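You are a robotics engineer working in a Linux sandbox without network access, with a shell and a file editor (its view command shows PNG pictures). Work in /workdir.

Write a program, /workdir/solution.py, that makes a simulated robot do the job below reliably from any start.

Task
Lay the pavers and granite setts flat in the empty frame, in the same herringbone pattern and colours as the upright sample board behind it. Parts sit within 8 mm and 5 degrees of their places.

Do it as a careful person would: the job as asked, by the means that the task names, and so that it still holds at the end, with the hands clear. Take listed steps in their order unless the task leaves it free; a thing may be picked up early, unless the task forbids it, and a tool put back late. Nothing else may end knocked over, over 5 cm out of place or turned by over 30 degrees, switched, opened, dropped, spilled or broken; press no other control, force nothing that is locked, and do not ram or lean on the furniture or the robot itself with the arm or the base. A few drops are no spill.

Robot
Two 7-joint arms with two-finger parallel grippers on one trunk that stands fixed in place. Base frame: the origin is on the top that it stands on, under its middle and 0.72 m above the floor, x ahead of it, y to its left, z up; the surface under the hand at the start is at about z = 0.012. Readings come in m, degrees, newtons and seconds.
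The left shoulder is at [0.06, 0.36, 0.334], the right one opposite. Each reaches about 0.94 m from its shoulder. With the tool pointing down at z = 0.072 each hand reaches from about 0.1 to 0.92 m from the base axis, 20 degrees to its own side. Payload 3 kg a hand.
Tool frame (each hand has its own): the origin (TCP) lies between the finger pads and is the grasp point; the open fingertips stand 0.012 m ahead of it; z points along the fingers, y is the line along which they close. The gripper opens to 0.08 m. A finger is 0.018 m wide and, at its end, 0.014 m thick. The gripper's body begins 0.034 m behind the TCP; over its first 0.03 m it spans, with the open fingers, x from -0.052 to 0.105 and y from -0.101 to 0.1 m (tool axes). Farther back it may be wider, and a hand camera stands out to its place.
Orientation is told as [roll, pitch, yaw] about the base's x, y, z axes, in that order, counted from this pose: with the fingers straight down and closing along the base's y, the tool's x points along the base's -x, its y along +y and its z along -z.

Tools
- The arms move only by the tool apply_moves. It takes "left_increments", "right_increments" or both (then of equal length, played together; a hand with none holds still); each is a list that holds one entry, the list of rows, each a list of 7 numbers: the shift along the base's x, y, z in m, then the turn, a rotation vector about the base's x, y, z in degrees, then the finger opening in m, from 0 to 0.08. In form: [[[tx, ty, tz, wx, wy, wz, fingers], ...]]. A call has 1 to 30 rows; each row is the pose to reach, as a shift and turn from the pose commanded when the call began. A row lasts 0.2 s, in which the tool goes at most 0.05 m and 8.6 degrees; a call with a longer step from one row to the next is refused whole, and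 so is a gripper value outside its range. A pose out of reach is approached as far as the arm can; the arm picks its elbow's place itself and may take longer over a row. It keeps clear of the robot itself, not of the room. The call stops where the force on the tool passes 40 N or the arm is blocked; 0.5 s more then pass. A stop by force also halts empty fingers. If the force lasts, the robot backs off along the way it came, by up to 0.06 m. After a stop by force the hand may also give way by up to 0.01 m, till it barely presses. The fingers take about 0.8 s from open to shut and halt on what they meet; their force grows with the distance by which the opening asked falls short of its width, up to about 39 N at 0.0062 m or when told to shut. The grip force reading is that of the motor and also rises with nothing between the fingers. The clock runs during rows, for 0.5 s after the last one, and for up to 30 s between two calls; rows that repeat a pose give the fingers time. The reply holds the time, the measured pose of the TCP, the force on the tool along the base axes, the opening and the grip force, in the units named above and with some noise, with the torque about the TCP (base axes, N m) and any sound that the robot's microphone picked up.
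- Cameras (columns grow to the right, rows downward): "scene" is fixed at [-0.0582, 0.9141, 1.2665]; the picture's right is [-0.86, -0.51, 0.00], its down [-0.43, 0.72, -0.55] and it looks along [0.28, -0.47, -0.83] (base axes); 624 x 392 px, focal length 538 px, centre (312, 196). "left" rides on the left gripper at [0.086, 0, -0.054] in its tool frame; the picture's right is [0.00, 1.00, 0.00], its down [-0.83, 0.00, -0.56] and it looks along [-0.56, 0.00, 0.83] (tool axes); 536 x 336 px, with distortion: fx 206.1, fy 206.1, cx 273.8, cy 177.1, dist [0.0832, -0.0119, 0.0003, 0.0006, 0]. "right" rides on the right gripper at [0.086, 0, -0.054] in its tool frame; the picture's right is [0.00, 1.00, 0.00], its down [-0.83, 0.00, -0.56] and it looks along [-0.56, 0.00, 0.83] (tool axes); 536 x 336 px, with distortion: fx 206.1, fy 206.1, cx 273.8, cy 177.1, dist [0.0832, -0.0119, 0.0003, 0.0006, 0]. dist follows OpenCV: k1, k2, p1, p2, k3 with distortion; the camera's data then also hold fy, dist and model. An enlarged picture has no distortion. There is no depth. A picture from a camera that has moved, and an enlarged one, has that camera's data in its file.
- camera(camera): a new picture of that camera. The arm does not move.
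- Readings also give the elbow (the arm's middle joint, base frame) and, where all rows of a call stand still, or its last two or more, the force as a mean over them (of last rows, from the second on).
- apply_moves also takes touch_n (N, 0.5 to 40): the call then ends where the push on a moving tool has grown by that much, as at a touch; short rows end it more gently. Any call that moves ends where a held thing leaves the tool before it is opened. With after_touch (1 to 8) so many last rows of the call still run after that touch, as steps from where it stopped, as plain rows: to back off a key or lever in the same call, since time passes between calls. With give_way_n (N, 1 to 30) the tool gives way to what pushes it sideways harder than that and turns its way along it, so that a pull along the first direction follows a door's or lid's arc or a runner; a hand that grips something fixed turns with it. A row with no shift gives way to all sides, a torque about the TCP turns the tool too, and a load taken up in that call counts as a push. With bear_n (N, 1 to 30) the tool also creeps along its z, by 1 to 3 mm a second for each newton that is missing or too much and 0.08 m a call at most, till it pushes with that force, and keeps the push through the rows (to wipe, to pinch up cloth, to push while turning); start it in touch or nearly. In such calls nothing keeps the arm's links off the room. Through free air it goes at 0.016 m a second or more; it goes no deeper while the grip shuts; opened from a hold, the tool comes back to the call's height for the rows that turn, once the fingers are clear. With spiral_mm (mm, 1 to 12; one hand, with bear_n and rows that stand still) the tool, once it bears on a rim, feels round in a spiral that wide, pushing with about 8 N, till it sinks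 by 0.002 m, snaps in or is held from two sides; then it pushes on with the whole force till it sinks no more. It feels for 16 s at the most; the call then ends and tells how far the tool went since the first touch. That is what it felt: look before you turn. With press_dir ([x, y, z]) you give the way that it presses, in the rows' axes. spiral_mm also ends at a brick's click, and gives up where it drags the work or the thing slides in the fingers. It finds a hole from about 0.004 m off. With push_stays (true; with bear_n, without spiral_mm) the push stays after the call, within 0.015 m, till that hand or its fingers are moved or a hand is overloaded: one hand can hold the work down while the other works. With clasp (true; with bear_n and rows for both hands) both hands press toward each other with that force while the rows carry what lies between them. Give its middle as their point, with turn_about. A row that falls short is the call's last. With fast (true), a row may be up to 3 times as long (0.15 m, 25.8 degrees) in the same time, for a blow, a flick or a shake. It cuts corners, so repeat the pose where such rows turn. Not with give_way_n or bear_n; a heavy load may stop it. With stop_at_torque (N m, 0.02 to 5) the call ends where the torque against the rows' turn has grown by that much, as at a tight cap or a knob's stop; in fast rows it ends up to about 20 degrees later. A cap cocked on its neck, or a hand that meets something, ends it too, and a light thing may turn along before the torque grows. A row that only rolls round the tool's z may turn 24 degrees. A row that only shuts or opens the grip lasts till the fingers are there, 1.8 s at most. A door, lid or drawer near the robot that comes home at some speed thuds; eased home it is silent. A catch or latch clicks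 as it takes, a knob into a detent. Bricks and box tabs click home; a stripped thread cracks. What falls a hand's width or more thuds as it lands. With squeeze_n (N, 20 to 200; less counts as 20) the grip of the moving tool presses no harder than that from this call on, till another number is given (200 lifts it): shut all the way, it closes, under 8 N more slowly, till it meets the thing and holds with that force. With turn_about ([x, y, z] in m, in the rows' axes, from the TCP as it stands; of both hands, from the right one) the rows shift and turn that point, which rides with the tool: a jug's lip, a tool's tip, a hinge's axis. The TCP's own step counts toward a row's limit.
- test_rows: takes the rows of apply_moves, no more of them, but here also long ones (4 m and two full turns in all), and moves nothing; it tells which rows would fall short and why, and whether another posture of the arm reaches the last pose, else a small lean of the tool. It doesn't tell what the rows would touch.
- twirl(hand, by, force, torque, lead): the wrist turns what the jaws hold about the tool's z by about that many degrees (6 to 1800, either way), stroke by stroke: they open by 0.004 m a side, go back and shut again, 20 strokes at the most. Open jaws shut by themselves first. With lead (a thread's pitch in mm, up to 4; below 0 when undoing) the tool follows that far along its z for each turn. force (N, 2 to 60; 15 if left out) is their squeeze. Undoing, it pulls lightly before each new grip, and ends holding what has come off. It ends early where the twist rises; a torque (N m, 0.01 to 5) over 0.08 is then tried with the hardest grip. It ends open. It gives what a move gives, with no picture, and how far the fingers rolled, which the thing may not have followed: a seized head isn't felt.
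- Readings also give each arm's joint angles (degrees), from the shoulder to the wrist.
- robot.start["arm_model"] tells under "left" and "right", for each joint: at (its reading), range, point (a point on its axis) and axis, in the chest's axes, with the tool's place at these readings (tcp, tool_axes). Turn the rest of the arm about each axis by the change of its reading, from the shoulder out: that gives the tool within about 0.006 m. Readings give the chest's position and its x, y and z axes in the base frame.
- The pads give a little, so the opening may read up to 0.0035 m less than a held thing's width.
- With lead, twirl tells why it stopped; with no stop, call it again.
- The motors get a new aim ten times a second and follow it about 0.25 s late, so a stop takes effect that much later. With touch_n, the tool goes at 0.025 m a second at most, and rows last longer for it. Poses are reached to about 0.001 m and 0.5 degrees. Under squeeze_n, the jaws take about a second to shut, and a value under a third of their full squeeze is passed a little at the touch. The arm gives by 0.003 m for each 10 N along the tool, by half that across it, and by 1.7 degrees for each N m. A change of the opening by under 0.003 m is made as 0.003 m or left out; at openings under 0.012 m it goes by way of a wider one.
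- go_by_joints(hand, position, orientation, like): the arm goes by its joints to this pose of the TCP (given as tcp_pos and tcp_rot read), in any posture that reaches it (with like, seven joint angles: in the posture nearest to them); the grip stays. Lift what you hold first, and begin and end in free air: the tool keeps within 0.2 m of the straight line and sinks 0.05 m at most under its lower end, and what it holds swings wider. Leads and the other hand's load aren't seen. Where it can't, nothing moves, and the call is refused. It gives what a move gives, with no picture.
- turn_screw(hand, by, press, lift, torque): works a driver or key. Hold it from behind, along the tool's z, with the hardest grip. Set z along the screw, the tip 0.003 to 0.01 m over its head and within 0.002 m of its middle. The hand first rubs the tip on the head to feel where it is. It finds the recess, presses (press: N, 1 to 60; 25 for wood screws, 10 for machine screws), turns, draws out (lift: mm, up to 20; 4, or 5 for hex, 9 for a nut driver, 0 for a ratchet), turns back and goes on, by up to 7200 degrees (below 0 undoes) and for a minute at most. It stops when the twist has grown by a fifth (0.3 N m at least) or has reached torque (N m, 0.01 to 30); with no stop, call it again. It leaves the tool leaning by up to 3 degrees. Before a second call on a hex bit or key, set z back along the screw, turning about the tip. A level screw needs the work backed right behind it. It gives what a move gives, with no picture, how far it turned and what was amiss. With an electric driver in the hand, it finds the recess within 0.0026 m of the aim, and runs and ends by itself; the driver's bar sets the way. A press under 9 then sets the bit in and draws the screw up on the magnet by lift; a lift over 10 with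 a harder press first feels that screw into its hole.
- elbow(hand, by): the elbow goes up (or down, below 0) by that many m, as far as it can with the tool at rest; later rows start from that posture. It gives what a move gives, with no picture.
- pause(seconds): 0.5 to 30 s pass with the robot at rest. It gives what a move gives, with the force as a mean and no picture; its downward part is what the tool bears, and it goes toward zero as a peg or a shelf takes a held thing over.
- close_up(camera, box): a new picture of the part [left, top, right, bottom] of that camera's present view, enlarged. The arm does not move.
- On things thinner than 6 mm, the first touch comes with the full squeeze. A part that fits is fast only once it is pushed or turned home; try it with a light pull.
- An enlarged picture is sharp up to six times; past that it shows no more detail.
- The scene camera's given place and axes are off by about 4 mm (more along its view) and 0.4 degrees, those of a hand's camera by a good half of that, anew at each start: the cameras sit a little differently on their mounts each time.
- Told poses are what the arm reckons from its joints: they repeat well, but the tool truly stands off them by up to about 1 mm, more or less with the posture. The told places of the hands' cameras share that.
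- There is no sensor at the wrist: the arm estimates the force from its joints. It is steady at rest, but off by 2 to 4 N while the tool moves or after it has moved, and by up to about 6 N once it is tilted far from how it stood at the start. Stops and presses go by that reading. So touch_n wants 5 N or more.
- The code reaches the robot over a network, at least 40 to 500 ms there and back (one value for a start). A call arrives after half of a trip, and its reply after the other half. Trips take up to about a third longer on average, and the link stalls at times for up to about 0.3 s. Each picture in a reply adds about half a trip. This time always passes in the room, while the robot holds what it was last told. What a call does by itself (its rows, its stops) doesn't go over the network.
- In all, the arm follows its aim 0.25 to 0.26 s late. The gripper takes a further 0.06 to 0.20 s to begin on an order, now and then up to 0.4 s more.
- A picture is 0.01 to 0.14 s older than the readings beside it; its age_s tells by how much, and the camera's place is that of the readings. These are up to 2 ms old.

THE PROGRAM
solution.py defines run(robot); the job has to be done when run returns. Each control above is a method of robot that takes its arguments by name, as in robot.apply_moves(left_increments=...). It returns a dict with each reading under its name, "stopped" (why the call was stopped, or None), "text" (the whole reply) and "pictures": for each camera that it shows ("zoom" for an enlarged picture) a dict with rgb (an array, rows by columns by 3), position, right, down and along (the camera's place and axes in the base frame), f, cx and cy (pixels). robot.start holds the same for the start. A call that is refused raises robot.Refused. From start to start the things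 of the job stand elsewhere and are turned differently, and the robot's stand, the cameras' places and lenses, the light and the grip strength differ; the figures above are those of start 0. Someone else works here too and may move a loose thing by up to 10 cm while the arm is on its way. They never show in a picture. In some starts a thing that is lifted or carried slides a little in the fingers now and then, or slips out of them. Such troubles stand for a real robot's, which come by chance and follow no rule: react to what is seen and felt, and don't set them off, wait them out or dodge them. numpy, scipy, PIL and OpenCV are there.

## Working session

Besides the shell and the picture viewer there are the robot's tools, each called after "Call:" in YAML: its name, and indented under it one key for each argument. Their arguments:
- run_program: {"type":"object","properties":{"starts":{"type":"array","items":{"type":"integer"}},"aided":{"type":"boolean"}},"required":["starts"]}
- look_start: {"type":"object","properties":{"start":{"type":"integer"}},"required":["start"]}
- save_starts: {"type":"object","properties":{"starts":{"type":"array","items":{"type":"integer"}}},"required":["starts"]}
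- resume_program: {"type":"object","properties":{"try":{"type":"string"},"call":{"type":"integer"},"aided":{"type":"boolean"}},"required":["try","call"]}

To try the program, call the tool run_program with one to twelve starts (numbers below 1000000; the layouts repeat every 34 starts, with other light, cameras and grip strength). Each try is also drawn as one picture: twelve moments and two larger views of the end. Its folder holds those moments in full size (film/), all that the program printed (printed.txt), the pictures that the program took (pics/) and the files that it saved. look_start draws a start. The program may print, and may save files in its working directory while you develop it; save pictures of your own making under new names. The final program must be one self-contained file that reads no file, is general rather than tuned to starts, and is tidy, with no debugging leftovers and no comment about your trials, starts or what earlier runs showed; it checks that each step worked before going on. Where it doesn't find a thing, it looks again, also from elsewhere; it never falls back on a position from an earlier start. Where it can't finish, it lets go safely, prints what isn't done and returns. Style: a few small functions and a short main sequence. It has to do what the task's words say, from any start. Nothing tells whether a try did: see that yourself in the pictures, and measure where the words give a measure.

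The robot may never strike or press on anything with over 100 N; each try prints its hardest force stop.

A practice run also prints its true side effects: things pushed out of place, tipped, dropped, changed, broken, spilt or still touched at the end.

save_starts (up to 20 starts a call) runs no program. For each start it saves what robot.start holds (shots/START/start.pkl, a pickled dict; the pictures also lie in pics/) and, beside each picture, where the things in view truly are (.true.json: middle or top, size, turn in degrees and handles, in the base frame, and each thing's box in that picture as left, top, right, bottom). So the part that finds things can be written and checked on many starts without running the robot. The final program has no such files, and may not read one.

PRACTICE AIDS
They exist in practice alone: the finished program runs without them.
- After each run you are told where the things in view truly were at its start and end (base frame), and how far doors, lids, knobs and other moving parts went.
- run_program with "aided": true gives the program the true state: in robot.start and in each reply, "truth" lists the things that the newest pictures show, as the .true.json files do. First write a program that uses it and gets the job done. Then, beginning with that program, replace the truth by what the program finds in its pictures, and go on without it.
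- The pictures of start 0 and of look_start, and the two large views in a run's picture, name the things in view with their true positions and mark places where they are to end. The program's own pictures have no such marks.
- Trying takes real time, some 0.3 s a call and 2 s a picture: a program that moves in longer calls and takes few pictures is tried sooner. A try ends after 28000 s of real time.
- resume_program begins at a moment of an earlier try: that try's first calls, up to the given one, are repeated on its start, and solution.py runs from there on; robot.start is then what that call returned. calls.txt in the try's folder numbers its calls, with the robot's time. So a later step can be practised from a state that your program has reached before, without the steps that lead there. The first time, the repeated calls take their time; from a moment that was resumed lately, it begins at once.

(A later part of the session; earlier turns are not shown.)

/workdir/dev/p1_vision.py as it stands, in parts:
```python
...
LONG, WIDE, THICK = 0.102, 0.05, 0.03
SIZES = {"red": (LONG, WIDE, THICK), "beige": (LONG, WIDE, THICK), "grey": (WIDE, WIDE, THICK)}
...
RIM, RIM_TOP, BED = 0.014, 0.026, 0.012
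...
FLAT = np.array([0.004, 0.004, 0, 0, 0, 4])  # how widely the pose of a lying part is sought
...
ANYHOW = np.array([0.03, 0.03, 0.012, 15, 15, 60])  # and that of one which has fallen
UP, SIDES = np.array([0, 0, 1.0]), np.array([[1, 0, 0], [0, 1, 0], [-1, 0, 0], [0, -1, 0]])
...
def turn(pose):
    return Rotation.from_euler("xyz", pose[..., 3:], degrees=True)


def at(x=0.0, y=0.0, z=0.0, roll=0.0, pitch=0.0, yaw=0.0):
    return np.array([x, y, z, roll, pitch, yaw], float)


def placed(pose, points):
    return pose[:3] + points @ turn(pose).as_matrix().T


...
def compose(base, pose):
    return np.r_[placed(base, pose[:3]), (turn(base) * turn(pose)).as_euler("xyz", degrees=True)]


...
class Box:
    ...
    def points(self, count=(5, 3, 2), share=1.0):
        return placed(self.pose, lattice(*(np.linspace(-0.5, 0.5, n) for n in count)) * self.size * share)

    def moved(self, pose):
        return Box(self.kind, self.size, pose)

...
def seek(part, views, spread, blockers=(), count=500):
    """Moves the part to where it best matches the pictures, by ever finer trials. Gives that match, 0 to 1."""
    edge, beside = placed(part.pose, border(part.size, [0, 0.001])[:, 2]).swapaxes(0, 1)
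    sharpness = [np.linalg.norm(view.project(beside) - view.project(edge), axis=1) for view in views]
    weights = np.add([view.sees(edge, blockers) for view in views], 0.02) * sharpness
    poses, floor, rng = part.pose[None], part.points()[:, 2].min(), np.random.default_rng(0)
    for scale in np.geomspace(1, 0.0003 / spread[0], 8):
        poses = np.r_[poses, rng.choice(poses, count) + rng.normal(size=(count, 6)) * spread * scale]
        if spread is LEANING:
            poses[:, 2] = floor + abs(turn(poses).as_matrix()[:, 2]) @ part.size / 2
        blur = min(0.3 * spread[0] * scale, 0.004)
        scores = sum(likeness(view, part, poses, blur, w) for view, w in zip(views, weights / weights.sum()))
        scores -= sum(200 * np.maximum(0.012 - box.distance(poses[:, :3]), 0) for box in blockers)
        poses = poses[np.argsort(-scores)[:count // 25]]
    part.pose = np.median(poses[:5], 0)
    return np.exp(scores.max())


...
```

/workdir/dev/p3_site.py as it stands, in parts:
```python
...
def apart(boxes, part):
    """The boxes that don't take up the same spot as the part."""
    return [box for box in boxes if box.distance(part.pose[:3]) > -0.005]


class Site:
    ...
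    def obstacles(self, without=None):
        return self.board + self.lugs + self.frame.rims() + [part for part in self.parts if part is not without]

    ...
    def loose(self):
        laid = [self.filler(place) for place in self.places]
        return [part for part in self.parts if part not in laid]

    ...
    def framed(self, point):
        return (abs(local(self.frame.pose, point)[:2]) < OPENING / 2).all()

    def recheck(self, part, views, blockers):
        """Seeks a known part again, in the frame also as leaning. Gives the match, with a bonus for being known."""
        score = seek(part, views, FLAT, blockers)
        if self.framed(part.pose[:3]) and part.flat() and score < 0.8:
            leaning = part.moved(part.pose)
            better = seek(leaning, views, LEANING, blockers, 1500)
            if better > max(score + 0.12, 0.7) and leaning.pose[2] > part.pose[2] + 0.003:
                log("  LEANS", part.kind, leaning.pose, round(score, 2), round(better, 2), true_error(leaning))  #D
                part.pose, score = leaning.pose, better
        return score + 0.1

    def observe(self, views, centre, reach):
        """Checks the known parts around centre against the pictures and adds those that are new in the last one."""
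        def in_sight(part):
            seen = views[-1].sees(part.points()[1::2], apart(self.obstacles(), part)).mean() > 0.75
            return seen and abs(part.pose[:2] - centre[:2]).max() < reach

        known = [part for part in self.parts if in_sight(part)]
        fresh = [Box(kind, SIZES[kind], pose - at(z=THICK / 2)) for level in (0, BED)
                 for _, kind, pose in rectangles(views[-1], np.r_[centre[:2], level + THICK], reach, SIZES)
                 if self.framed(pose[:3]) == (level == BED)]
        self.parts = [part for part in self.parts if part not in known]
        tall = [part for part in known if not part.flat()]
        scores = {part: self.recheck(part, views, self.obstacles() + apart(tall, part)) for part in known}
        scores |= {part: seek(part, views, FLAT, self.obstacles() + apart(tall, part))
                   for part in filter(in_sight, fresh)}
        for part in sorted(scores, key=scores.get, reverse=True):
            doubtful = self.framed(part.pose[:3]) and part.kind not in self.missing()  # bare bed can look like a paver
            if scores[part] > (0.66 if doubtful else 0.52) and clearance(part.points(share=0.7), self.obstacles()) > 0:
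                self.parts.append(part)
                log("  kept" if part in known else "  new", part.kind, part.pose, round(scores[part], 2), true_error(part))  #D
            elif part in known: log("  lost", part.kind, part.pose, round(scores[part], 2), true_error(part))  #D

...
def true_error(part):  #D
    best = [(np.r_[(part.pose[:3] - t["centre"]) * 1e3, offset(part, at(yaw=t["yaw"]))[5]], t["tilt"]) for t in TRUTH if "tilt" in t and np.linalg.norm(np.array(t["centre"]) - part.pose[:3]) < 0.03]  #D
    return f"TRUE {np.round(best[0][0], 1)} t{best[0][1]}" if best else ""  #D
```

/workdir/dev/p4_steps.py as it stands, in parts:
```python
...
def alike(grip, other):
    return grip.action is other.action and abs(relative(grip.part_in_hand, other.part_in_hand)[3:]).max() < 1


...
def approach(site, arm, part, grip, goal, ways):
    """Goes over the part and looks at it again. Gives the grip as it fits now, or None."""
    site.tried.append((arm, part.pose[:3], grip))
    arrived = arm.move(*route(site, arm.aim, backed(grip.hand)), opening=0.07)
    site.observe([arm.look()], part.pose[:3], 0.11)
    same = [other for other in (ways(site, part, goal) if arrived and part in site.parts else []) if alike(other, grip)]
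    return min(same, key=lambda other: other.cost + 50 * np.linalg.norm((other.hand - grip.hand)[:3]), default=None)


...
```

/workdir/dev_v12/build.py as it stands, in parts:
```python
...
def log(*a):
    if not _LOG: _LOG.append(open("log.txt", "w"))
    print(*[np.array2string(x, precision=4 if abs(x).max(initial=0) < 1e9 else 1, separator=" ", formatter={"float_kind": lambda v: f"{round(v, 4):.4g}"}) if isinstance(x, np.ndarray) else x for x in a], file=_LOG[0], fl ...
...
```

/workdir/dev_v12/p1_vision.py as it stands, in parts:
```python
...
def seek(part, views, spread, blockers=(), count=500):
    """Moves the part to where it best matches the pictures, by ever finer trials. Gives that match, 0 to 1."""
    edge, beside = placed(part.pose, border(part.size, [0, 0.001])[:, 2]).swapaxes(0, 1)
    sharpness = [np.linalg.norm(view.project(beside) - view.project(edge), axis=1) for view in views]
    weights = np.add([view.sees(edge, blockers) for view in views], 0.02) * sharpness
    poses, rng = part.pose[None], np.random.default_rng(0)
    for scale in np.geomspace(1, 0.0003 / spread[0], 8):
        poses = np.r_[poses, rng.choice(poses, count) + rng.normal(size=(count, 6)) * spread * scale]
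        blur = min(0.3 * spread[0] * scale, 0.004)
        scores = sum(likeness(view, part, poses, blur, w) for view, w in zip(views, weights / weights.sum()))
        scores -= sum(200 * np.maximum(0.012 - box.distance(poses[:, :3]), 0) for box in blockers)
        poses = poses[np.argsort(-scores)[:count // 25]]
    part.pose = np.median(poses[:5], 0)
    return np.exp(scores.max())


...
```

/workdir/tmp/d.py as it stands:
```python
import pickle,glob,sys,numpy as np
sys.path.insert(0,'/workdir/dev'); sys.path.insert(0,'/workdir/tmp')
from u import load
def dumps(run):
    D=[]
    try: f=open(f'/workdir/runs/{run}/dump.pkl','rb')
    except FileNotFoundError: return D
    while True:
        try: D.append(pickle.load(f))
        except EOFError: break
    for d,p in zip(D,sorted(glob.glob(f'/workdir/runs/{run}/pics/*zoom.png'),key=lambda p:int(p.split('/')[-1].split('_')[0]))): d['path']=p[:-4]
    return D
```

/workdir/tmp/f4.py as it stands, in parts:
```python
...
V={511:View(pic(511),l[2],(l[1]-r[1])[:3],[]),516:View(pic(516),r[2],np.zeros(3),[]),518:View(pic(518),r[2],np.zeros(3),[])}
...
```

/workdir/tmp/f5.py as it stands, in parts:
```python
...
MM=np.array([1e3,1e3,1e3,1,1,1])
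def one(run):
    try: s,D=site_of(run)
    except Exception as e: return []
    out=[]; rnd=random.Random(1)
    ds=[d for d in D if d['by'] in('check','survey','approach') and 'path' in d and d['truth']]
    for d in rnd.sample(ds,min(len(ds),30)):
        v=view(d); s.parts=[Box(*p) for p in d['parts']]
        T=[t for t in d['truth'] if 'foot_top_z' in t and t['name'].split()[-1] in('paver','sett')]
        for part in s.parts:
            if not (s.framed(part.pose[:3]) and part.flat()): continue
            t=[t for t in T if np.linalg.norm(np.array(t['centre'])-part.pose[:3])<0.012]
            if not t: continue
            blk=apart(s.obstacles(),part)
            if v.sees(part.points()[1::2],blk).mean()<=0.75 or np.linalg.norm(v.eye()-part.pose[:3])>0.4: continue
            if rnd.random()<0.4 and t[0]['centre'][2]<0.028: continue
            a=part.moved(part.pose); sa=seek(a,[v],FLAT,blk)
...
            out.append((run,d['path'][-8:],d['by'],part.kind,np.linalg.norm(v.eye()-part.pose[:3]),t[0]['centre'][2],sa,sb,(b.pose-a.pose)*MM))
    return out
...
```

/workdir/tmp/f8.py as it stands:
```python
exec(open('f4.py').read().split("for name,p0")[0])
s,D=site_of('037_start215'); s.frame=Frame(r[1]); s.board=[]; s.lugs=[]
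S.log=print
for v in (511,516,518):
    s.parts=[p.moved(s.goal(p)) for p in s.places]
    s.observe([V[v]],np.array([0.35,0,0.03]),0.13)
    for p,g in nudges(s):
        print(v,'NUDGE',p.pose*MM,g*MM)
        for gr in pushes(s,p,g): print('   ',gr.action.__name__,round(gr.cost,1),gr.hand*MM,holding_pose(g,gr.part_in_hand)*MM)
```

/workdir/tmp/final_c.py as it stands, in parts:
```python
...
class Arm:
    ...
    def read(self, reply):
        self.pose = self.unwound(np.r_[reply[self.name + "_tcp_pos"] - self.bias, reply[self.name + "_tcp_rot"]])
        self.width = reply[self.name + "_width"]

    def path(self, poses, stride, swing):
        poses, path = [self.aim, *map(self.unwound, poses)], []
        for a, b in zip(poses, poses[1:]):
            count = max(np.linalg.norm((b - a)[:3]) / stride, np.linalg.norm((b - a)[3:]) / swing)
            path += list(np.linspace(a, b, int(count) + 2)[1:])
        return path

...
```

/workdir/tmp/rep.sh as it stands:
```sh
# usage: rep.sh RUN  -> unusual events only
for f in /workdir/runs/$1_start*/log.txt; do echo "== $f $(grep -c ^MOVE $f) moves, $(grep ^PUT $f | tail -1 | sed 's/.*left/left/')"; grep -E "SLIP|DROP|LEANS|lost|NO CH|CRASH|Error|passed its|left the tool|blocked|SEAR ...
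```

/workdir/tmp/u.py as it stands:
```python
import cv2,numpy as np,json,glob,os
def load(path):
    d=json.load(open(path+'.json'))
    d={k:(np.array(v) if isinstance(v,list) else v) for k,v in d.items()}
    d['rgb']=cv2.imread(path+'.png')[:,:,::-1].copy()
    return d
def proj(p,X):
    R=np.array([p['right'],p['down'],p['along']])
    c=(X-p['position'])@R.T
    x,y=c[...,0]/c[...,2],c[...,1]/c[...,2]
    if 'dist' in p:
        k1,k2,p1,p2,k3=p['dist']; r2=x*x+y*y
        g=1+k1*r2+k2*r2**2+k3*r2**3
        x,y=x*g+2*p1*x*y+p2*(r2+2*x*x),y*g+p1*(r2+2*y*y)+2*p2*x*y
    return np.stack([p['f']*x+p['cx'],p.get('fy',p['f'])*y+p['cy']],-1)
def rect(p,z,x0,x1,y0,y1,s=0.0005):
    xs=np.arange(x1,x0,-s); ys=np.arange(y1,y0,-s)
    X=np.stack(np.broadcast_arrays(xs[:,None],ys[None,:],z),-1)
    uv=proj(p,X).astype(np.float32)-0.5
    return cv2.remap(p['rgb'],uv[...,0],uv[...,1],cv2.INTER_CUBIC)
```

```bash
cd /workdir && python3 - <<'E'
import re
def sub(p,a,b):
    s=open(p).read(); assert s.count(a)==1,(p,a,s.count(a)); open(p,'w').write(s.replace(a,b))
sub('dev/p1_vision.py','''LEANING = np.array([0.004, 0.004, 0, 8, 8, 4])  # that of one which may have caught on the rim
''','')
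sub('dev/p1_vision.py','''    poses, floor, rng = part.pose[None], part.points()[:, 2].min(), np.random.default_rng(0)
''','''    poses, rng = part.pose[None], np.random.default_rng(0)
''')
sub('dev/p1_vision.py','''        if spread is LEANING:
            poses[:, 2] = floor + abs(turn(poses).as_matrix()[:, 2]) @ part.size / 2
''','')
s=open('dev/p3_site.py').read()
i=s.index('    def recheck'); j=s.index('    def observe')
s=s[:i]+'''    def restings(self, part):
        """The poses in which a part could rest about here: as it is, flat on the bed, or leaning on a rim."""
        step, flat = RIM_TOP - BED, at(*part.pose[:2], BED + THICK / 2, yaw=part.pose[5])
        if not self.framed(flat[:3]) or abs(part.pose - flat)[2] > 0.009:
            return [part.pose]
        leaning = [np.r_[UP * step / 2, np.cross(out, UP) * np.degrees(np.arcsin(step / (abs(out) @ part.size)))]
                   for out in SIDES if not self.framed(placed(flat, out * (part.size / 2 + 0.008)))]
        return [part.pose] * (not part.flat()) + [flat] + [compose(flat, pose) for pose in leaning]

    def recheck(self, part, views, blockers):
        """Seeks a known part again in each of these poses, and gives the best match."""
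        guesses = [part.moved(pose) for pose in self.restings(part)]
        scores = [seek(guess, views, FLAT, blockers) for guess in guesses]
        best = np.argmax([score + 0.06 * guess.flat() for score, guess in zip(scores, guesses)])
        part.pose = guesses[best].pose
        if len(guesses) > 1 and not part.flat(): log("  LEANS", part.kind, part.pose, np.round(scores, 2), true_error(part))  #D
        return scores[best]

'''+s[j:]
s=s.replace("self.recheck(part, views, self.obstacles() + apart(tall, part)) for part in known}","self.recheck(part, views, self.obstacles() + apart(tall, part)) + 0.1 for part in known}")
open('dev/p3_site.py','w').write(s)
s=open('tmp/f5.py').read()
s=s.replace("""            b=a.moved(a.pose); sb=seek(b,[v],LEANING,blk,count=1500)
""","""            G=[part.moved(p) for p in s.restings(part)[1:]]
            if not G: continue
            sc=[seek(g,[v],FLAT,blk) for g in G]; b,sb=G[np.argmax(sc)],max(sc)
""").replace("if rnd.random()<0.4 and t[0]['centre'][2]<0.028: continue","")
open('tmp/f5.py','w').write(s)
E
python3 dev/build.py dev/t_inject2.py && cd tmp && sed -i '/for gr in pushes/d' f8.py && cat >> f8.py <<'E'
for v in (511,516,518):
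    p=Box('grey',SIZES['grey'],at(0.3486,-0.003,0.027)); G=[p.moved(q) for q in s.restings(p)]
    print(v,[(round(seek(g,[V[v]],FLAT),2),g.pose*MM) for g in G])
E
python3 f8.py | grep -v kept; OMP_NUM_THREADS=1 timeout 570 python3 f5.py
```

```text
1063 lines
(np.float64(0.9553571428571429), array([0.4, 0.2, 0. , 0. , 0. , 0. ]), array([-0.,  0., -0.,  0.,  0., -0.])) (np.float64(0.9642857142857143), array([ 0.4,  0.2,  0. ,  0. ,  0. , -0.2]), array([-0.,  0., -0., -0., -0.,  0.]))
  LEANS grey [ 0.3 -0.   0.   0.  16.3 -3. ] [0.6 0.7 0.7] 
511 NUDGE [344.9  -3.8  34.    0.   16.3  -3. ] [348.6  -3.2  27.    0.    0.    0. ]
  LEANS grey [ 0.3 -0.   0.   0.  16.3 -1.3] [0.6 0.8 0.7] 
516 NUDGE [344.8  -1.8  34.    0.   16.3  -1.3] [348.6  -3.2  27.    0.    0.    0. ]
511 [(np.float64(0.64), array([344.4,  -2.8,  27. ,   0. ,   0. ,  -1.7])), (np.float64(0.71), array([344.9,  -3.8,  34. ,   0. ,  16.3,  -2.9])), (np.float64(0.66), array([331.4,  -5.6,  34. , -16.3,   0. ,   1.3]))]
516 [(np.float64(0.64), array([347.3,  -5.3,  27. ,   0. ,   0. ,   4.1])), (np.float64(0.75), array([344.8,  -1.8,  34. ,   0. ,  16.3,  -1.4])), (np.float64(0.73), array([349. ,  -8.1,  34. , -16.3,   0. ,   1.2]))]
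518 [(np.float64(0.7), array([348.3,  -3.1,  27. ,   0. ,   0. ,   1.7])), (np.float64(0.73), array([345. ,  -1.7,  34. ,   0. ,  16.3,  -1.4])), (np.float64(0.7), array([348.7,  -5.4,  34. , -16.3,   0. ,   0.9]))]
1972
037_start215 381_zoom check beige dist 0.20 z 0.034 flat 0.39 free 0.68 [ 0.7  4.7  7.   0.  -7.9  7. ]
037_start215 335_zoom check beige dist 0.16 z 0.034 flat 0.55 free 0.81 [ 1.2  1.2  7.   0.  -7.9  1.6]
037_start215 372_zoom approach beige dist 0.20 z 0.034 flat 0.48 free 0.66 [ 0.5  3.8  7.   0.  -7.9  6.6]
041_start283 479_zoom check beige dist 0.24 z 0.027 flat 0.46 free 0.55 [-1.8  0.6  7.   0.  -7.9  3.5]
030_start62 404_zoom check beige dist 0.40 z 0.027 flat 0.63 free 0.70 [-2.2  4.8  7.  16.3  0.  -0.1]
025_start83 378_zoom check beige dist 0.27 z 0.027 flat 0.81 free 0.85 [-1.  -0.5  7.  -0.  -7.9 -0.3]
025_start47 319_zoom check beige dist 0.27 z 0.027 flat 0.82 free 0.86 [ 1.4  0.   7.   0.   7.9 -0.2]
033_start6 698_zoom survey red dist 0.34 z 0.027 flat 0.74 free 0.78 [ 0.1  1.   7.   0.  -7.9  0.1]
042_start15 262_zoom check beige dist 0.25 z 0.027 flat 0.43 free 0.47 [-0.2  3.5  7.  16.3  0.   1.8]
042_start9 229_zoom check beige dist 0.21 z 0.027 flat 0.39 free 0.43 [ 0.5 -2.7  7.   0.  -7.9  1.5]
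025_start75 467_zoom survey red dist 0.34 z 0.027 flat 0.80 free 0.83 [ 0.6  0.8  7.  -0.   7.9 -0.7]
042_start4 663_zoom survey red dist 0.34 z 0.027 flat 0.75 free 0.78 [-0.1  0.2  7.   0.  -7.9  0.3]
041_start283 598_zoom survey red dist 0.34 z 0.027 flat 0.85 free 0.88 [ 0.6 -3.2  7.   0.  -7.9  0.2]
033_start0 303_zoom check red dist 0.19 z 0.027 flat 0.74 free 0.78 [-0.4 -3.7  7.  -0.  -7.9 -0.5]
041_start283 598_zoom survey red dist 0.34 z 0.027 flat 0.80 free 0.83 [ 1.3 -0.3  7.   0.   7.9 -1.2]
030_start55 373_zoom check beige dist 0.20 z 0.027 flat 0.56 free 0.58 [  13.2   -3.     7.     0.     7.9 -363.3]
025_start75 358_zoom check beige dist 0.17 z 0.027 flat 0.76 free 0.78 [1.5 0.7 7.  0.  7.9 0.8]
030_start58 250_zoom check beige dist 0.23 z 0.027 flat 0.79 free 0.81 [ 1.8  4.3  7.   0.  -7.9  4.2]
025_start36 261_zoom check beige dist 0.23 z 0.027 flat 0.79 free 0.82 [ 2.4  4.4  7.   0.  -7.9  4.3]
033_start3 442_zoom check beige dist 0.27 z 0.027 flat 0.86 free 0.89 [ 1.8 -0.6  7.   0.  -7.9  0.1]
025_start85 497_zoom survey red dist 0.33 z 0.027 flat 0.83 free 0.86 [-1.1 -1.4  7.   0.   7.9 -0.9]
042_start1 697_zoom check red dist 0.19 z 0.027 flat 0.58 free 0.60 [ -4.7  -1.6   7.  -16.3   0.    3.2]
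037_start301 455_zoom survey red dist 0.34 z 0.027 flat 0.80 free 0.82 [-0.2 -0.2  7.   0.  -7.9  0.2]
025_start83 590_zoom survey red dist 0.34 z 0.027 flat 0.79 free 0.81 [ 0.1 -1.1  7.   0.  -7.9  0.4]
030_start54 454_zoom survey red dist 0.34 z 0.027 flat 0.84 free 0.86 [ 0.9  0.1  7.   0.  -7.9 -0.3]
true raised:
037_start215 381_zoom check beige dist 0.20 z 0.034 flat 0.39 free 0.68 [ 0.7  4.7  7.   0.  -7.9  7. ]
037_start215 335_zoom check beige dist 0.16 z 0.034 flat 0.55 free 0.81 [ 1.2  1.2  7.   0.  -7.9  1.6]
037_start215 372_zoom approach beige dist 0.20 z 0.034 flat 0.48 free 0.66 [ 0.5  3.8  7.   0.  -7.9  6.6]
```

```bash
cd /workdir && python3 - <<'E'
def sub(p,a,b):
    s=open(p).read(); assert s.count(a)==1,(p,a,s.count(a)); open(p,'w').write(s.replace(a,b))
sub('dev/p3_site.py','score + 0.06 * guess.flat() for','score + 0.06 * (guess.flat() == part.flat()) for')
sub('dev/p4_steps.py','''    same = [other for other in (ways(site, part, goal) if arrived and part in site.parts else []) if alike(other, grip)]
''','''    still = ways(site, part, goal) if arrived and part in site.loose() else []
    same = [other for other in still if alike(other, grip)]
''')
E
python3 dev/build.py dev/t_inject2.py
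```

```text
1064 lines
```

Call:
run_program:
  starts: [410,3,7,11]
  aided: true

```text
start 410: the program ran to its end; ended at 931 s after 463 calls; force stops 0; side effects: none; picture: runs/044_start410/film.png
truly, at the start (base frame, m): granite sett middle [0.226, 0.186, 0.015], turned -93.0 degrees; beige paver middle [0.539, -0.306, 0.015], turned 39.0 degrees; beige paver middle [0.54, -0.124, 0.015], turned -10.0 degrees; granite sett middle [0.259, 0.106, 0.015], turned -76.0 degrees; red paver middle [0.39, 0.498, 0.015], turned 0.0 degrees; red paver middle [0.592, 0.567, 0.015], turned -55.0 degrees; red paver middle [0.389, 0.418, 0.015], turned -10.0 degrees; red paver middle [0.409, -0.099, 0.015], turned -33.0 degrees; granite sett middle [0.247, 0.283, 0.015], turned -75.0 degrees; beige paver middle [0.47, 0.6, 0.015], turned 161.0 degrees; beige paver middle [0.623, 0.388, 0.015], turned -8.0 degrees; beige paver middle [0.543, -0.207, 0.015], turned -1.0 degrees; granite sett middle [0.24, 0.018, 0.015], turned -75.0 degrees; granite sett middle [0.277, 0.446, 0.015], turned -155.0 degrees; red paver middle [0.362, -0.313, 0.015], turned -22.0 degrees; red paver middle [0.369, -0.209, 0.015], turned -18.0 degrees
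truly, at the end (base frame, m): granite sett middle [0.502, 0.202, 0.027], turned -178.0 degrees; beige paver middle [0.427, 0.306, 0.027], turned 0.0 degrees; beige paver middle [0.426, 0.1, 0.027], turned 0.0 degrees; granite sett middle [0.348, 0.202, 0.027], turned -91.0 degrees; red paver middle [0.402, 0.021, 0.027], turned -89.0 degrees; red paver middle [0.503, 0.126, 0.027], turned -90.0 degrees; red paver middle [0.349, 0.075, 0.027], turned -90.0 degrees; red paver middle [0.349, 0.279, 0.027], turned -90.0 degrees; granite sett middle [0.453, -0.005, 0.027], turned -89.0 degrees; beige paver middle [0.476, 0.255, 0.027], turned -180.0 degrees; beige paver middle [0.478, 0.049, 0.027], turned 0.0 degrees; beige paver middle [0.375, 0.152, 0.027], turned 1.0 degrees; granite sett middle [0.503, -0.004, 0.027], turned -90.0 degrees; granite sett middle [0.351, -0.005, 0.027], turned 0.0 degrees; red paver middle [0.399, 0.229, 0.027], turned -90.0 degrees; red paver middle [0.451, 0.177, 0.027], turned -89.0 degrees
All parts are laid.

start 3: the program ran to its end; ended at 953 s after 514 calls; force stops 0; side effects: none; picture: runs/044_start3/film.png
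truly, at the start (base frame, m): granite sett middle [0.236, 0.082, 0.015], turned -78.0 degrees; beige paver middle [0.562, -0.423, 0.015], turned 12.0 degrees; beige paver middle [0.541, -0.195, 0.015], turned 1.0 degrees; granite sett middle [0.254, 0.01, 0.015], turned -93.0 degrees; red paver middle [0.412, 0.402, 0.015], turned -8.0 degrees; red paver middle [0.572, 0.507, 0.015], turned 29.0 degrees; red paver middle [0.359, 0.3, 0.015], turned 9.0 degrees; red paver middle [0.377, -0.232, 0.015], turned 7.0 degrees; granite sett middle [0.23, 0.166, 0.015], turned -117.0 degrees; beige paver middle [0.404, 0.53, 0.015], turned 6.0 degrees; beige paver middle [0.634, 0.324, 0.015], turned -36.0 degrees; beige paver middle [0.561, -0.305, 0.015], turned -19.0 degrees; granite sett middle [0.21, -0.092, 0.015], turned -118.0 degrees; granite sett middle [0.232, 0.316, 0.015], turned 163.0 degrees; red paver middle [0.349, -0.395, 0.015], turned 6.0 degrees; red paver middle [0.364, -0.309, 0.015], turned 7.0 degrees
truly, at the end (base frame, m): granite sett middle [0.35, 0.102, 0.027], turned 180.0 degrees; beige paver middle [0.426, 0.205, 0.027], turned 0.0 degrees; beige paver middle [0.426, 0.0, 0.027], turned 0.0 degrees; granite sett middle [0.503, -0.105, 0.027], turned -88.0 degrees; red paver middle [0.452, 0.076, 0.027], turned -90.0 degrees; red paver middle [0.503, 0.026, 0.027], turned -90.0 degrees; red paver middle [0.401, 0.129, 0.027], turned 90.0 degrees; red paver middle [0.349, -0.027, 0.027], turned -90.0 degrees; granite sett middle [0.502, 0.102, 0.027], turned -179.0 degrees; beige paver middle [0.374, 0.051, 0.027], turned 0.0 degrees; beige paver middle [0.478, -0.05, 0.027], turned 0.0 degrees; beige paver middle [0.478, 0.153, 0.027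], turned 0.0 degrees; granite sett middle [0.502, 0.206, 0.027], turned -89.0 degrees; granite sett middle [0.349, -0.106, 0.027], turned -2.0 degrees; red paver middle [0.402, -0.077, 0.027], turned 91.0 degrees; red paver middle [0.35, 0.179, 0.027], turned 90.0 degrees
All parts are laid.

start 7: the program ran to its end; ended at 981 s after 544 calls; force stops 0; side effects: none; picture: runs/044_start7/film.png
truly, at the start (base frame, m): granite sett middle [0.245, 0.084, 0.015], turned -102.0 degrees; beige paver middle [0.596, -0.4, 0.015], turned -1.0 degrees; beige paver middle [0.547, -0.216, 0.015], turned 1.0 degrees; granite sett middle [0.243, 0.009, 0.015], turned -78.0 degrees; red paver middle [0.448, 0.398, 0.015], turned 2.0 degrees; red paver middle [0.611, 0.51, 0.015], turned 35.0 degrees; red paver middle [0.378, 0.308, 0.015], turned 1.0 degrees; red paver middle [0.424, -0.222, 0.015], turned -12.0 degrees; granite sett middle [0.168, 0.073, 0.015], turned -88.0 degrees; beige paver middle [0.33, 0.428, 0.015], turned -91.0 degrees; beige paver middle [0.599, 0.337, 0.015], turned -27.0 degrees; beige paver middle [0.571, -0.322, 0.015], turned 1.0 degrees; granite sett middle [0.226, -0.068, 0.015], turned -91.0 degrees; granite sett middle [0.191, 0.17, 0.015], turned -111.0 degrees; red paver middle [0.347, -0.423, 0.015], turned 24.0 degrees; red paver middle [0.401, -0.318, 0.015], turned -17.0 degrees
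truly, at the end (base frame, m): granite sett middle [0.452, -0.106, 0.027], turned 179.0 degrees; beige paver middle [0.375, 0.051, 0.027], turned -1.0 degrees; beige paver middle [0.427, 0.205, 0.027], turned 0.0 degrees; granite sett middle [0.347, -0.104, 0.027], turned -92.0 degrees; red paver middle [0.503, 0.025, 0.027], turned -90.0 degrees; red paver middle [0.402, 0.128, 0.027], turned -90.0 degrees; red paver middle [0.35, -0.026, 0.027], turned -90.0 degrees; red paver middle [0.452, 0.076, 0.027], turned 90.0 degrees; granite sett middle [0.503, -0.102, 0.027], turned -90.0 degrees; beige paver middle [0.427, -0.001, 0.027], turned 0.0 degrees; beige paver middle [0.478, -0.051, 0.027], turned 180.0 degrees; beige paver middle [0.478, 0.154, 0.027], turned 0.0 degrees; granite sett middle [0.503, 0.205, 0.027], turned 0.0 degrees; granite sett middle [0.347, 0.103, 0.027], turned 180.0 degrees; red paver middle [0.346, 0.18, 0.027], turned 90.0 degrees; red paver middle [0.401, -0.08, 0.027], turned 90.0 degrees
All parts are laid.

start 11: the program ran to its end; ended at 719 s after 426 calls; force stops 0; side effects: none; picture: runs/044_start11/film.png
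truly, at the start (base frame, m): granite sett middle [0.235, 0.092, 0.015], turned -101.0 degrees; beige paver middle [0.558, -0.405, 0.015], turned -18.0 degrees; beige paver middle [0.543, -0.189, 0.015], turned 0.0 degrees; granite sett middle [0.265, -0.009, 0.015], turned 50.0 degrees; red paver middle [0.43, 0.399, 0.015], turned 0.0 degrees; red paver middle [0.549, 0.491, 0.015], turned -1.0 degrees; red paver middle [0.411, 0.308, 0.015], turned 32.0 degrees; red paver middle [0.348, -0.192, 0.015], turned 0.0 degrees; granite sett middle [0.272, 0.17, 0.015], turned -113.0 degrees; beige paver middle [0.286, 0.453, 0.015], turned -53.0 degrees; beige paver middle [0.625, 0.334, 0.015], turned -33.0 degrees; beige paver middle [0.596, -0.282, 0.015], turned 12.0 degrees; granite sett middle [0.274, -0.109, 0.015], turned -12.0 degrees; granite sett middle [0.182, 0.189, 0.015], turned -85.0 degrees; red paver middle [0.411, -0.414, 0.015], turned -24.0 degrees; red paver middle [0.39, -0.307, 0.015], turned -3.0 degrees
truly, at the end (base frame, m): granite sett middle [0.504, 0.103, 0.027], turned 180.0 degrees; beige paver middle [0.478, 0.154, 0.027], turned 0.0 degrees; beige paver middle [0.427, -0.001, 0.027], turned 0.0 degrees; granite sett middle [0.348, -0.102, 0.027], turned 89.0 degrees; red paver middle [0.351, 0.179, 0.027], turned -90.0 degrees; red paver middle [0.503, 0.026, 0.027], turned -90.0 degrees; red paver middle [0.401, -0.079, 0.027], turned 90.0 degrees; red paver middle [0.35, -0.025, 0.027], turned -91.0 degrees; granite sett middle [0.503, -0.105, 0.027], turned -90.0 degrees; beige paver middle [0.477, -0.052, 0.027], turned 180.0 degrees; beige paver middle [0.427, 0.206, 0.027], turned 0.0 degrees; beige paver middle [0.374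, 0.051, 0.027], turned 0.0 degrees; granite sett middle [0.453, -0.104, 0.027], turned 1.0 degrees; granite sett middle [0.347, 0.102, 0.027], turned -91.0 degrees; red paver middle [0.453, 0.076, 0.027], turned 90.0 degrees; red paver middle [0.401, 0.128, 0.027], turned 91.0 degrees
All parts are laid.
```

```bash
cd /workdir && bash tmp/rep.sh 044 175 45; cat > tmp/raised.py <<'E'
import sys; sys.path.insert(0,'/workdir/tmp')
from d import *
import os
for run in sorted(os.path.basename(p) for p in glob.glob(f'/workdir/runs/{sys.argv[1]}_start*')):
    last=None
    for d in dumps(run):
        if d['by'] not in('check','survey','approach'): continue
        for t in d['truth']:
            if 'foot_top_z' in t and t['name'].split()[-1] in('paver','sett') and 0.0285<t['centre'][2]<0.07:
                print(run,d.get('path','')[-8:],d['by'],t['name'],t['centre'],t['yaw'],t['foot_top_z'])
E
python3 tmp/raised.py 044
```

```text
== /workdir/runs/044_start11/log.txt 18 moves, left 0
DROP onto rim beige [0.4755 0.1528 0.027 0 0 0.0135] [1 0 0] 0.005
  LEANS beige [0.4799 0.1535 0.034 -0 -7.889 -1.84] [0.47 0.69] TRUE [-0.1 -0.5  0.   0.2] t8
MOVE nudges
DROP onto rim grey [0.5015 0.1014 0.027 0 0 -89.99] [1 0 0] 0.0044
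DROP onto rim red [0.3489 0.178 0.027 0 0 -89.99] [-1  0  0] 0.0047
DROP onto rim grey [0.3489 0.1013 0.027 0 0 0.0135] [-1  0  0] 0.0048
DROP onto rim beige [0.3745 0.0499 0.027 0 0 0.0135] [-1  0  0] 0.004
DROP onto rim grey [0.3489 -0.1043 0.027 0 0 0.0135] [ 0 -1  0] 0.0048
== /workdir/runs/044_start3/log.txt 23 moves, left 0
  left to [0.6333 0.3245 0.0915 0 0 -36.35] 0 w 0.0189 [-2.0, -0.8, -0.2] STOP 3  the held thing left the tool; the commanded pose is now the  209.6
SLIPPED [0.6325 0.3244 0.0919 0 0.1 -36.3] 0.0189
MISSING [] []
DROP onto rim grey [0.5014 0.1016 0.027 0 0 -89.99] [1 0 0] 0.0045
  LEANS grey [0.5056 0.101 0.034 16.26 0 -92.66] [0.58 0.81] TRUE [-1.4 -0.   0.  -2.7] t20
MOVE nudges
  LEANS grey [0.5072 0.1008 0.034 16.26 0 -90.29] [0.83 0.56 0.83] TRUE [ 0.2 -0.2  0.  -0.3] t20
DROP onto rim beige [0.3744 0.0501 0.027 0 0 0.0076] [-1  0  0] 0.0052
  LEANS beige [0.3698 0.0513 0.034 -0 7.889 -0.6058] [0.58 0.74] TRUE [-0.2  0.3  0.   0.4] t8
MOVE nudges
  LEANS beige [0.3694 0.0511 0.034 0 7.889 -1.03] [0.79 0.58 0.79] TRUE [-0.6  0.1 -0.  -0. ] t8
DROP onto rim beige [0.4754 -0.0526 0.027 0 0 0.0076] [1 0 0] 0.0051
  LEANS beige [0.4808 -0.0545 0.034 0 -7.889 5.334] [0.52 0.84] TRUE [ 0.8  0.5  0.  -0.7] t8
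MOVE nudges
  LEANS beige [0.4795 -0.0547 0.034 0 -7.889 5.002] [0.85 0.67 0.85] TRUE [-0.5  0.3  0.  -1. ] t8
DROP onto rim grey [0.5014 -0.104 0.027 0 0 0.0076] [ 0 -1  0] 0.0045
DROP onto rim grey [0.4512 -0.104 0.027 0 0 0.0076] [ 0 -1  0] 0.0048
MOVE nudges
  lost beige [0.3384 -0.1674 0.015 0 0 0.9332] 0.34 
MISSING [] []
DROP onto rim grey [0.3488 -0.1041 0.027 0 0 -180] [-1  0  0] 0.0046
== /workdir/runs/044_start410/log.txt 20 moves, left 0
DROP onto rim beige [0.4749 0.2538 0.027 0 0 0.1807] [1 0 0] 0.0044
DROP onto rim beige [0.3742 0.1507 0.027 0 0 0.1807] [-1  0  0] 0.0046
  LEANS beige [0.3698 0.1502 0.034 0 7.889 -1.696] [0.65 0.78] TRUE [-0.2  0.2 -0.   0.3] t8
MOVE nudges
  LEANS beige [0.3695 0.1507 0.034 0 7.889 -1.764] [0.77 0.52 0.77] TRUE [-0.5  0.7 -0.   0.2] t8
MOVE shifts
  lost beige [0.5794 0.424 0.015 0 0 1.772] 0.38 
MISSING [] []
DROP onto rim grey [0.4515 -0.0033 0.027 0 0 0.1807] [ 0 -1  0] 0.0062
  LEANS grey [0.4515 -0.0055 0.034 -16.26 0 1.008] [0.64 0.77] TRUE [-0.5  0.5  1.   0. ] t18
MOVE nudges
  LEANS grey [0.4516 -0.0053 0.034 -16.26 0 -0.5328] [0.75 0.59 0.75] TRUE [-0.4  0.7  1.  -1.5] t18
DROP onto rim red [0.4002 0.0223 0.027 0 0 -89.82] [ 0 -1  0] 0.0042
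DROP onto rim grey [0.3491 -0.0036 0.027 0 0 -179.8] [-1  0  0] 0.0056
== /workdir/runs/044_start7/log.txt 24 moves, left 0
  right to [0.5014 0.205 0.0915 0 0 0.0203] 0 w 0.0 [-1.7, -0.6, 0.1] STOP 7  the held thing left the tool; the commanded pose is now the 127.5
SLIPPED [0.3817 0.1714 0.0909 0 0.1 63.3] 0.0
  SEARCH grey 0.03 [0.242 0.1941 0.0237 6.09 28.04 75.83] 0.17 TRUE [ 7.  -1.9  8.7 -2.2] t180
  SEARCH grey 0.05 [0.2545 0.186 0.0265 -12.96 -6.247 -6.939] 0.16 TRUE [ 19.5 -10.   11.5 -84.9] t180
MISSING ['grey'] [('granite sett', [0.235, 0.196, 0.015], -102.0, 180)]
  lost beige [0.5954 0.3318 0.0149 0.1 0.1 -35.19] 0.28 
  SEARCH grey 0.03 [0.5067 0.2404 0.0503 -8.486 -6.071 -91.77] 0.11 
  SEARCH grey 0.05 [0.668 0.2966 0.1204 14.24 20.89 135.1] 0.16 
MISSING ['grey'] [('granite sett', [0.235, 0.196, 0.015], -102.0, 180)]
  left to [0.6114 0.5109 0.0915 0 0 -145] 0 w 0.0058 [0.0, -0.8, -1.3] STOP 3  the held thing left the tool; the commanded pose is now the  403.8
SLIPPED [0.6116 0.5105 0.0916 0.1 0.2 -145] 0.0058
  SEARCH grey 0.03 [0.6105 0.5183 0.0451 -10.37 28.28 -83.55] 0.05 
  SEARCH grey 0.05 [0.624 0.5087 0.0428 -24.86 16.71 74.09] 0.05 
MISSING ['grey'] [('granite sett', [0.235, 0.196, 0.015], -102.0, 180)]
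DROP onto rim beige [0.4755 -0.0519 0.027 0 0 -180] [1 0 0] 0.0039
MOVE nudges
DROP onto rim grey [0.5015 -0.1033 0.027 0 0 0.0203] [ 0 -1  0] 0.0051
MOVE nudges
MOVE nudges
DROP onto rim grey [0.4513 -0.1033 0.027 0 0 -89.98] [ 0 -1  0] 0.0048
MOVE nudges
DROP onto rim red [0.4001 -0.0776 0.027 0 0 90.02] [ 0 -1  0] 0.0042
DROP onto rim grey [0.3489 -0.1034 0.027 0 0 0.0203] [-1  0  0] 0.0048
044_start11 137_zoom check beige paver [0.48, 0.154, 0.034] -2.0 [0.012, 0.056]
044_start11 144_zoom approach beige paver [0.48, 0.154, 0.034] -2.0 [0.012, 0.056]
044_start3 196_zoom check granite sett [0.507, 0.101, 0.034] -180.0 [0.011, 0.056]
044_start3 203_zoom approach granite sett [0.507, 0.101, 0.034] -180.0 [0.011, 0.056]
044_start3 348_zoom check beige paver [0.37, 0.051, 0.034] -1.0 [0.012, 0.056]
044_start3 354_zoom approach beige paver [0.37, 0.051, 0.034] -1.0 [0.012, 0.056]
044_start3 405_zoom check beige paver [0.48, -0.055, 0.034] 6.0 [0.012, 0.057]
044_start3 412_zoom approach beige paver [0.48, -0.055, 0.034] 6.0 [0.012, 0.057]
044_start410 299_zoom check beige paver [0.37, 0.15, 0.034] -2.0 [0.012, 0.056]
044_start410 303_zoom approach beige paver [0.37, 0.15, 0.034] -2.0 [0.012, 0.056]
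044_start410 420_zoom check granite sett [0.452, -0.006, 0.033] -89.0 [0.011, 0.055]
044_start410 424_zoom approach granite sett [0.452, -0.006, 0.033] -89.0 [0.011, 0.055]
```

```bash
cd /workdir && python3 dev/build.py && cp -r dev dev_v13
```

```text
1052 lines
```

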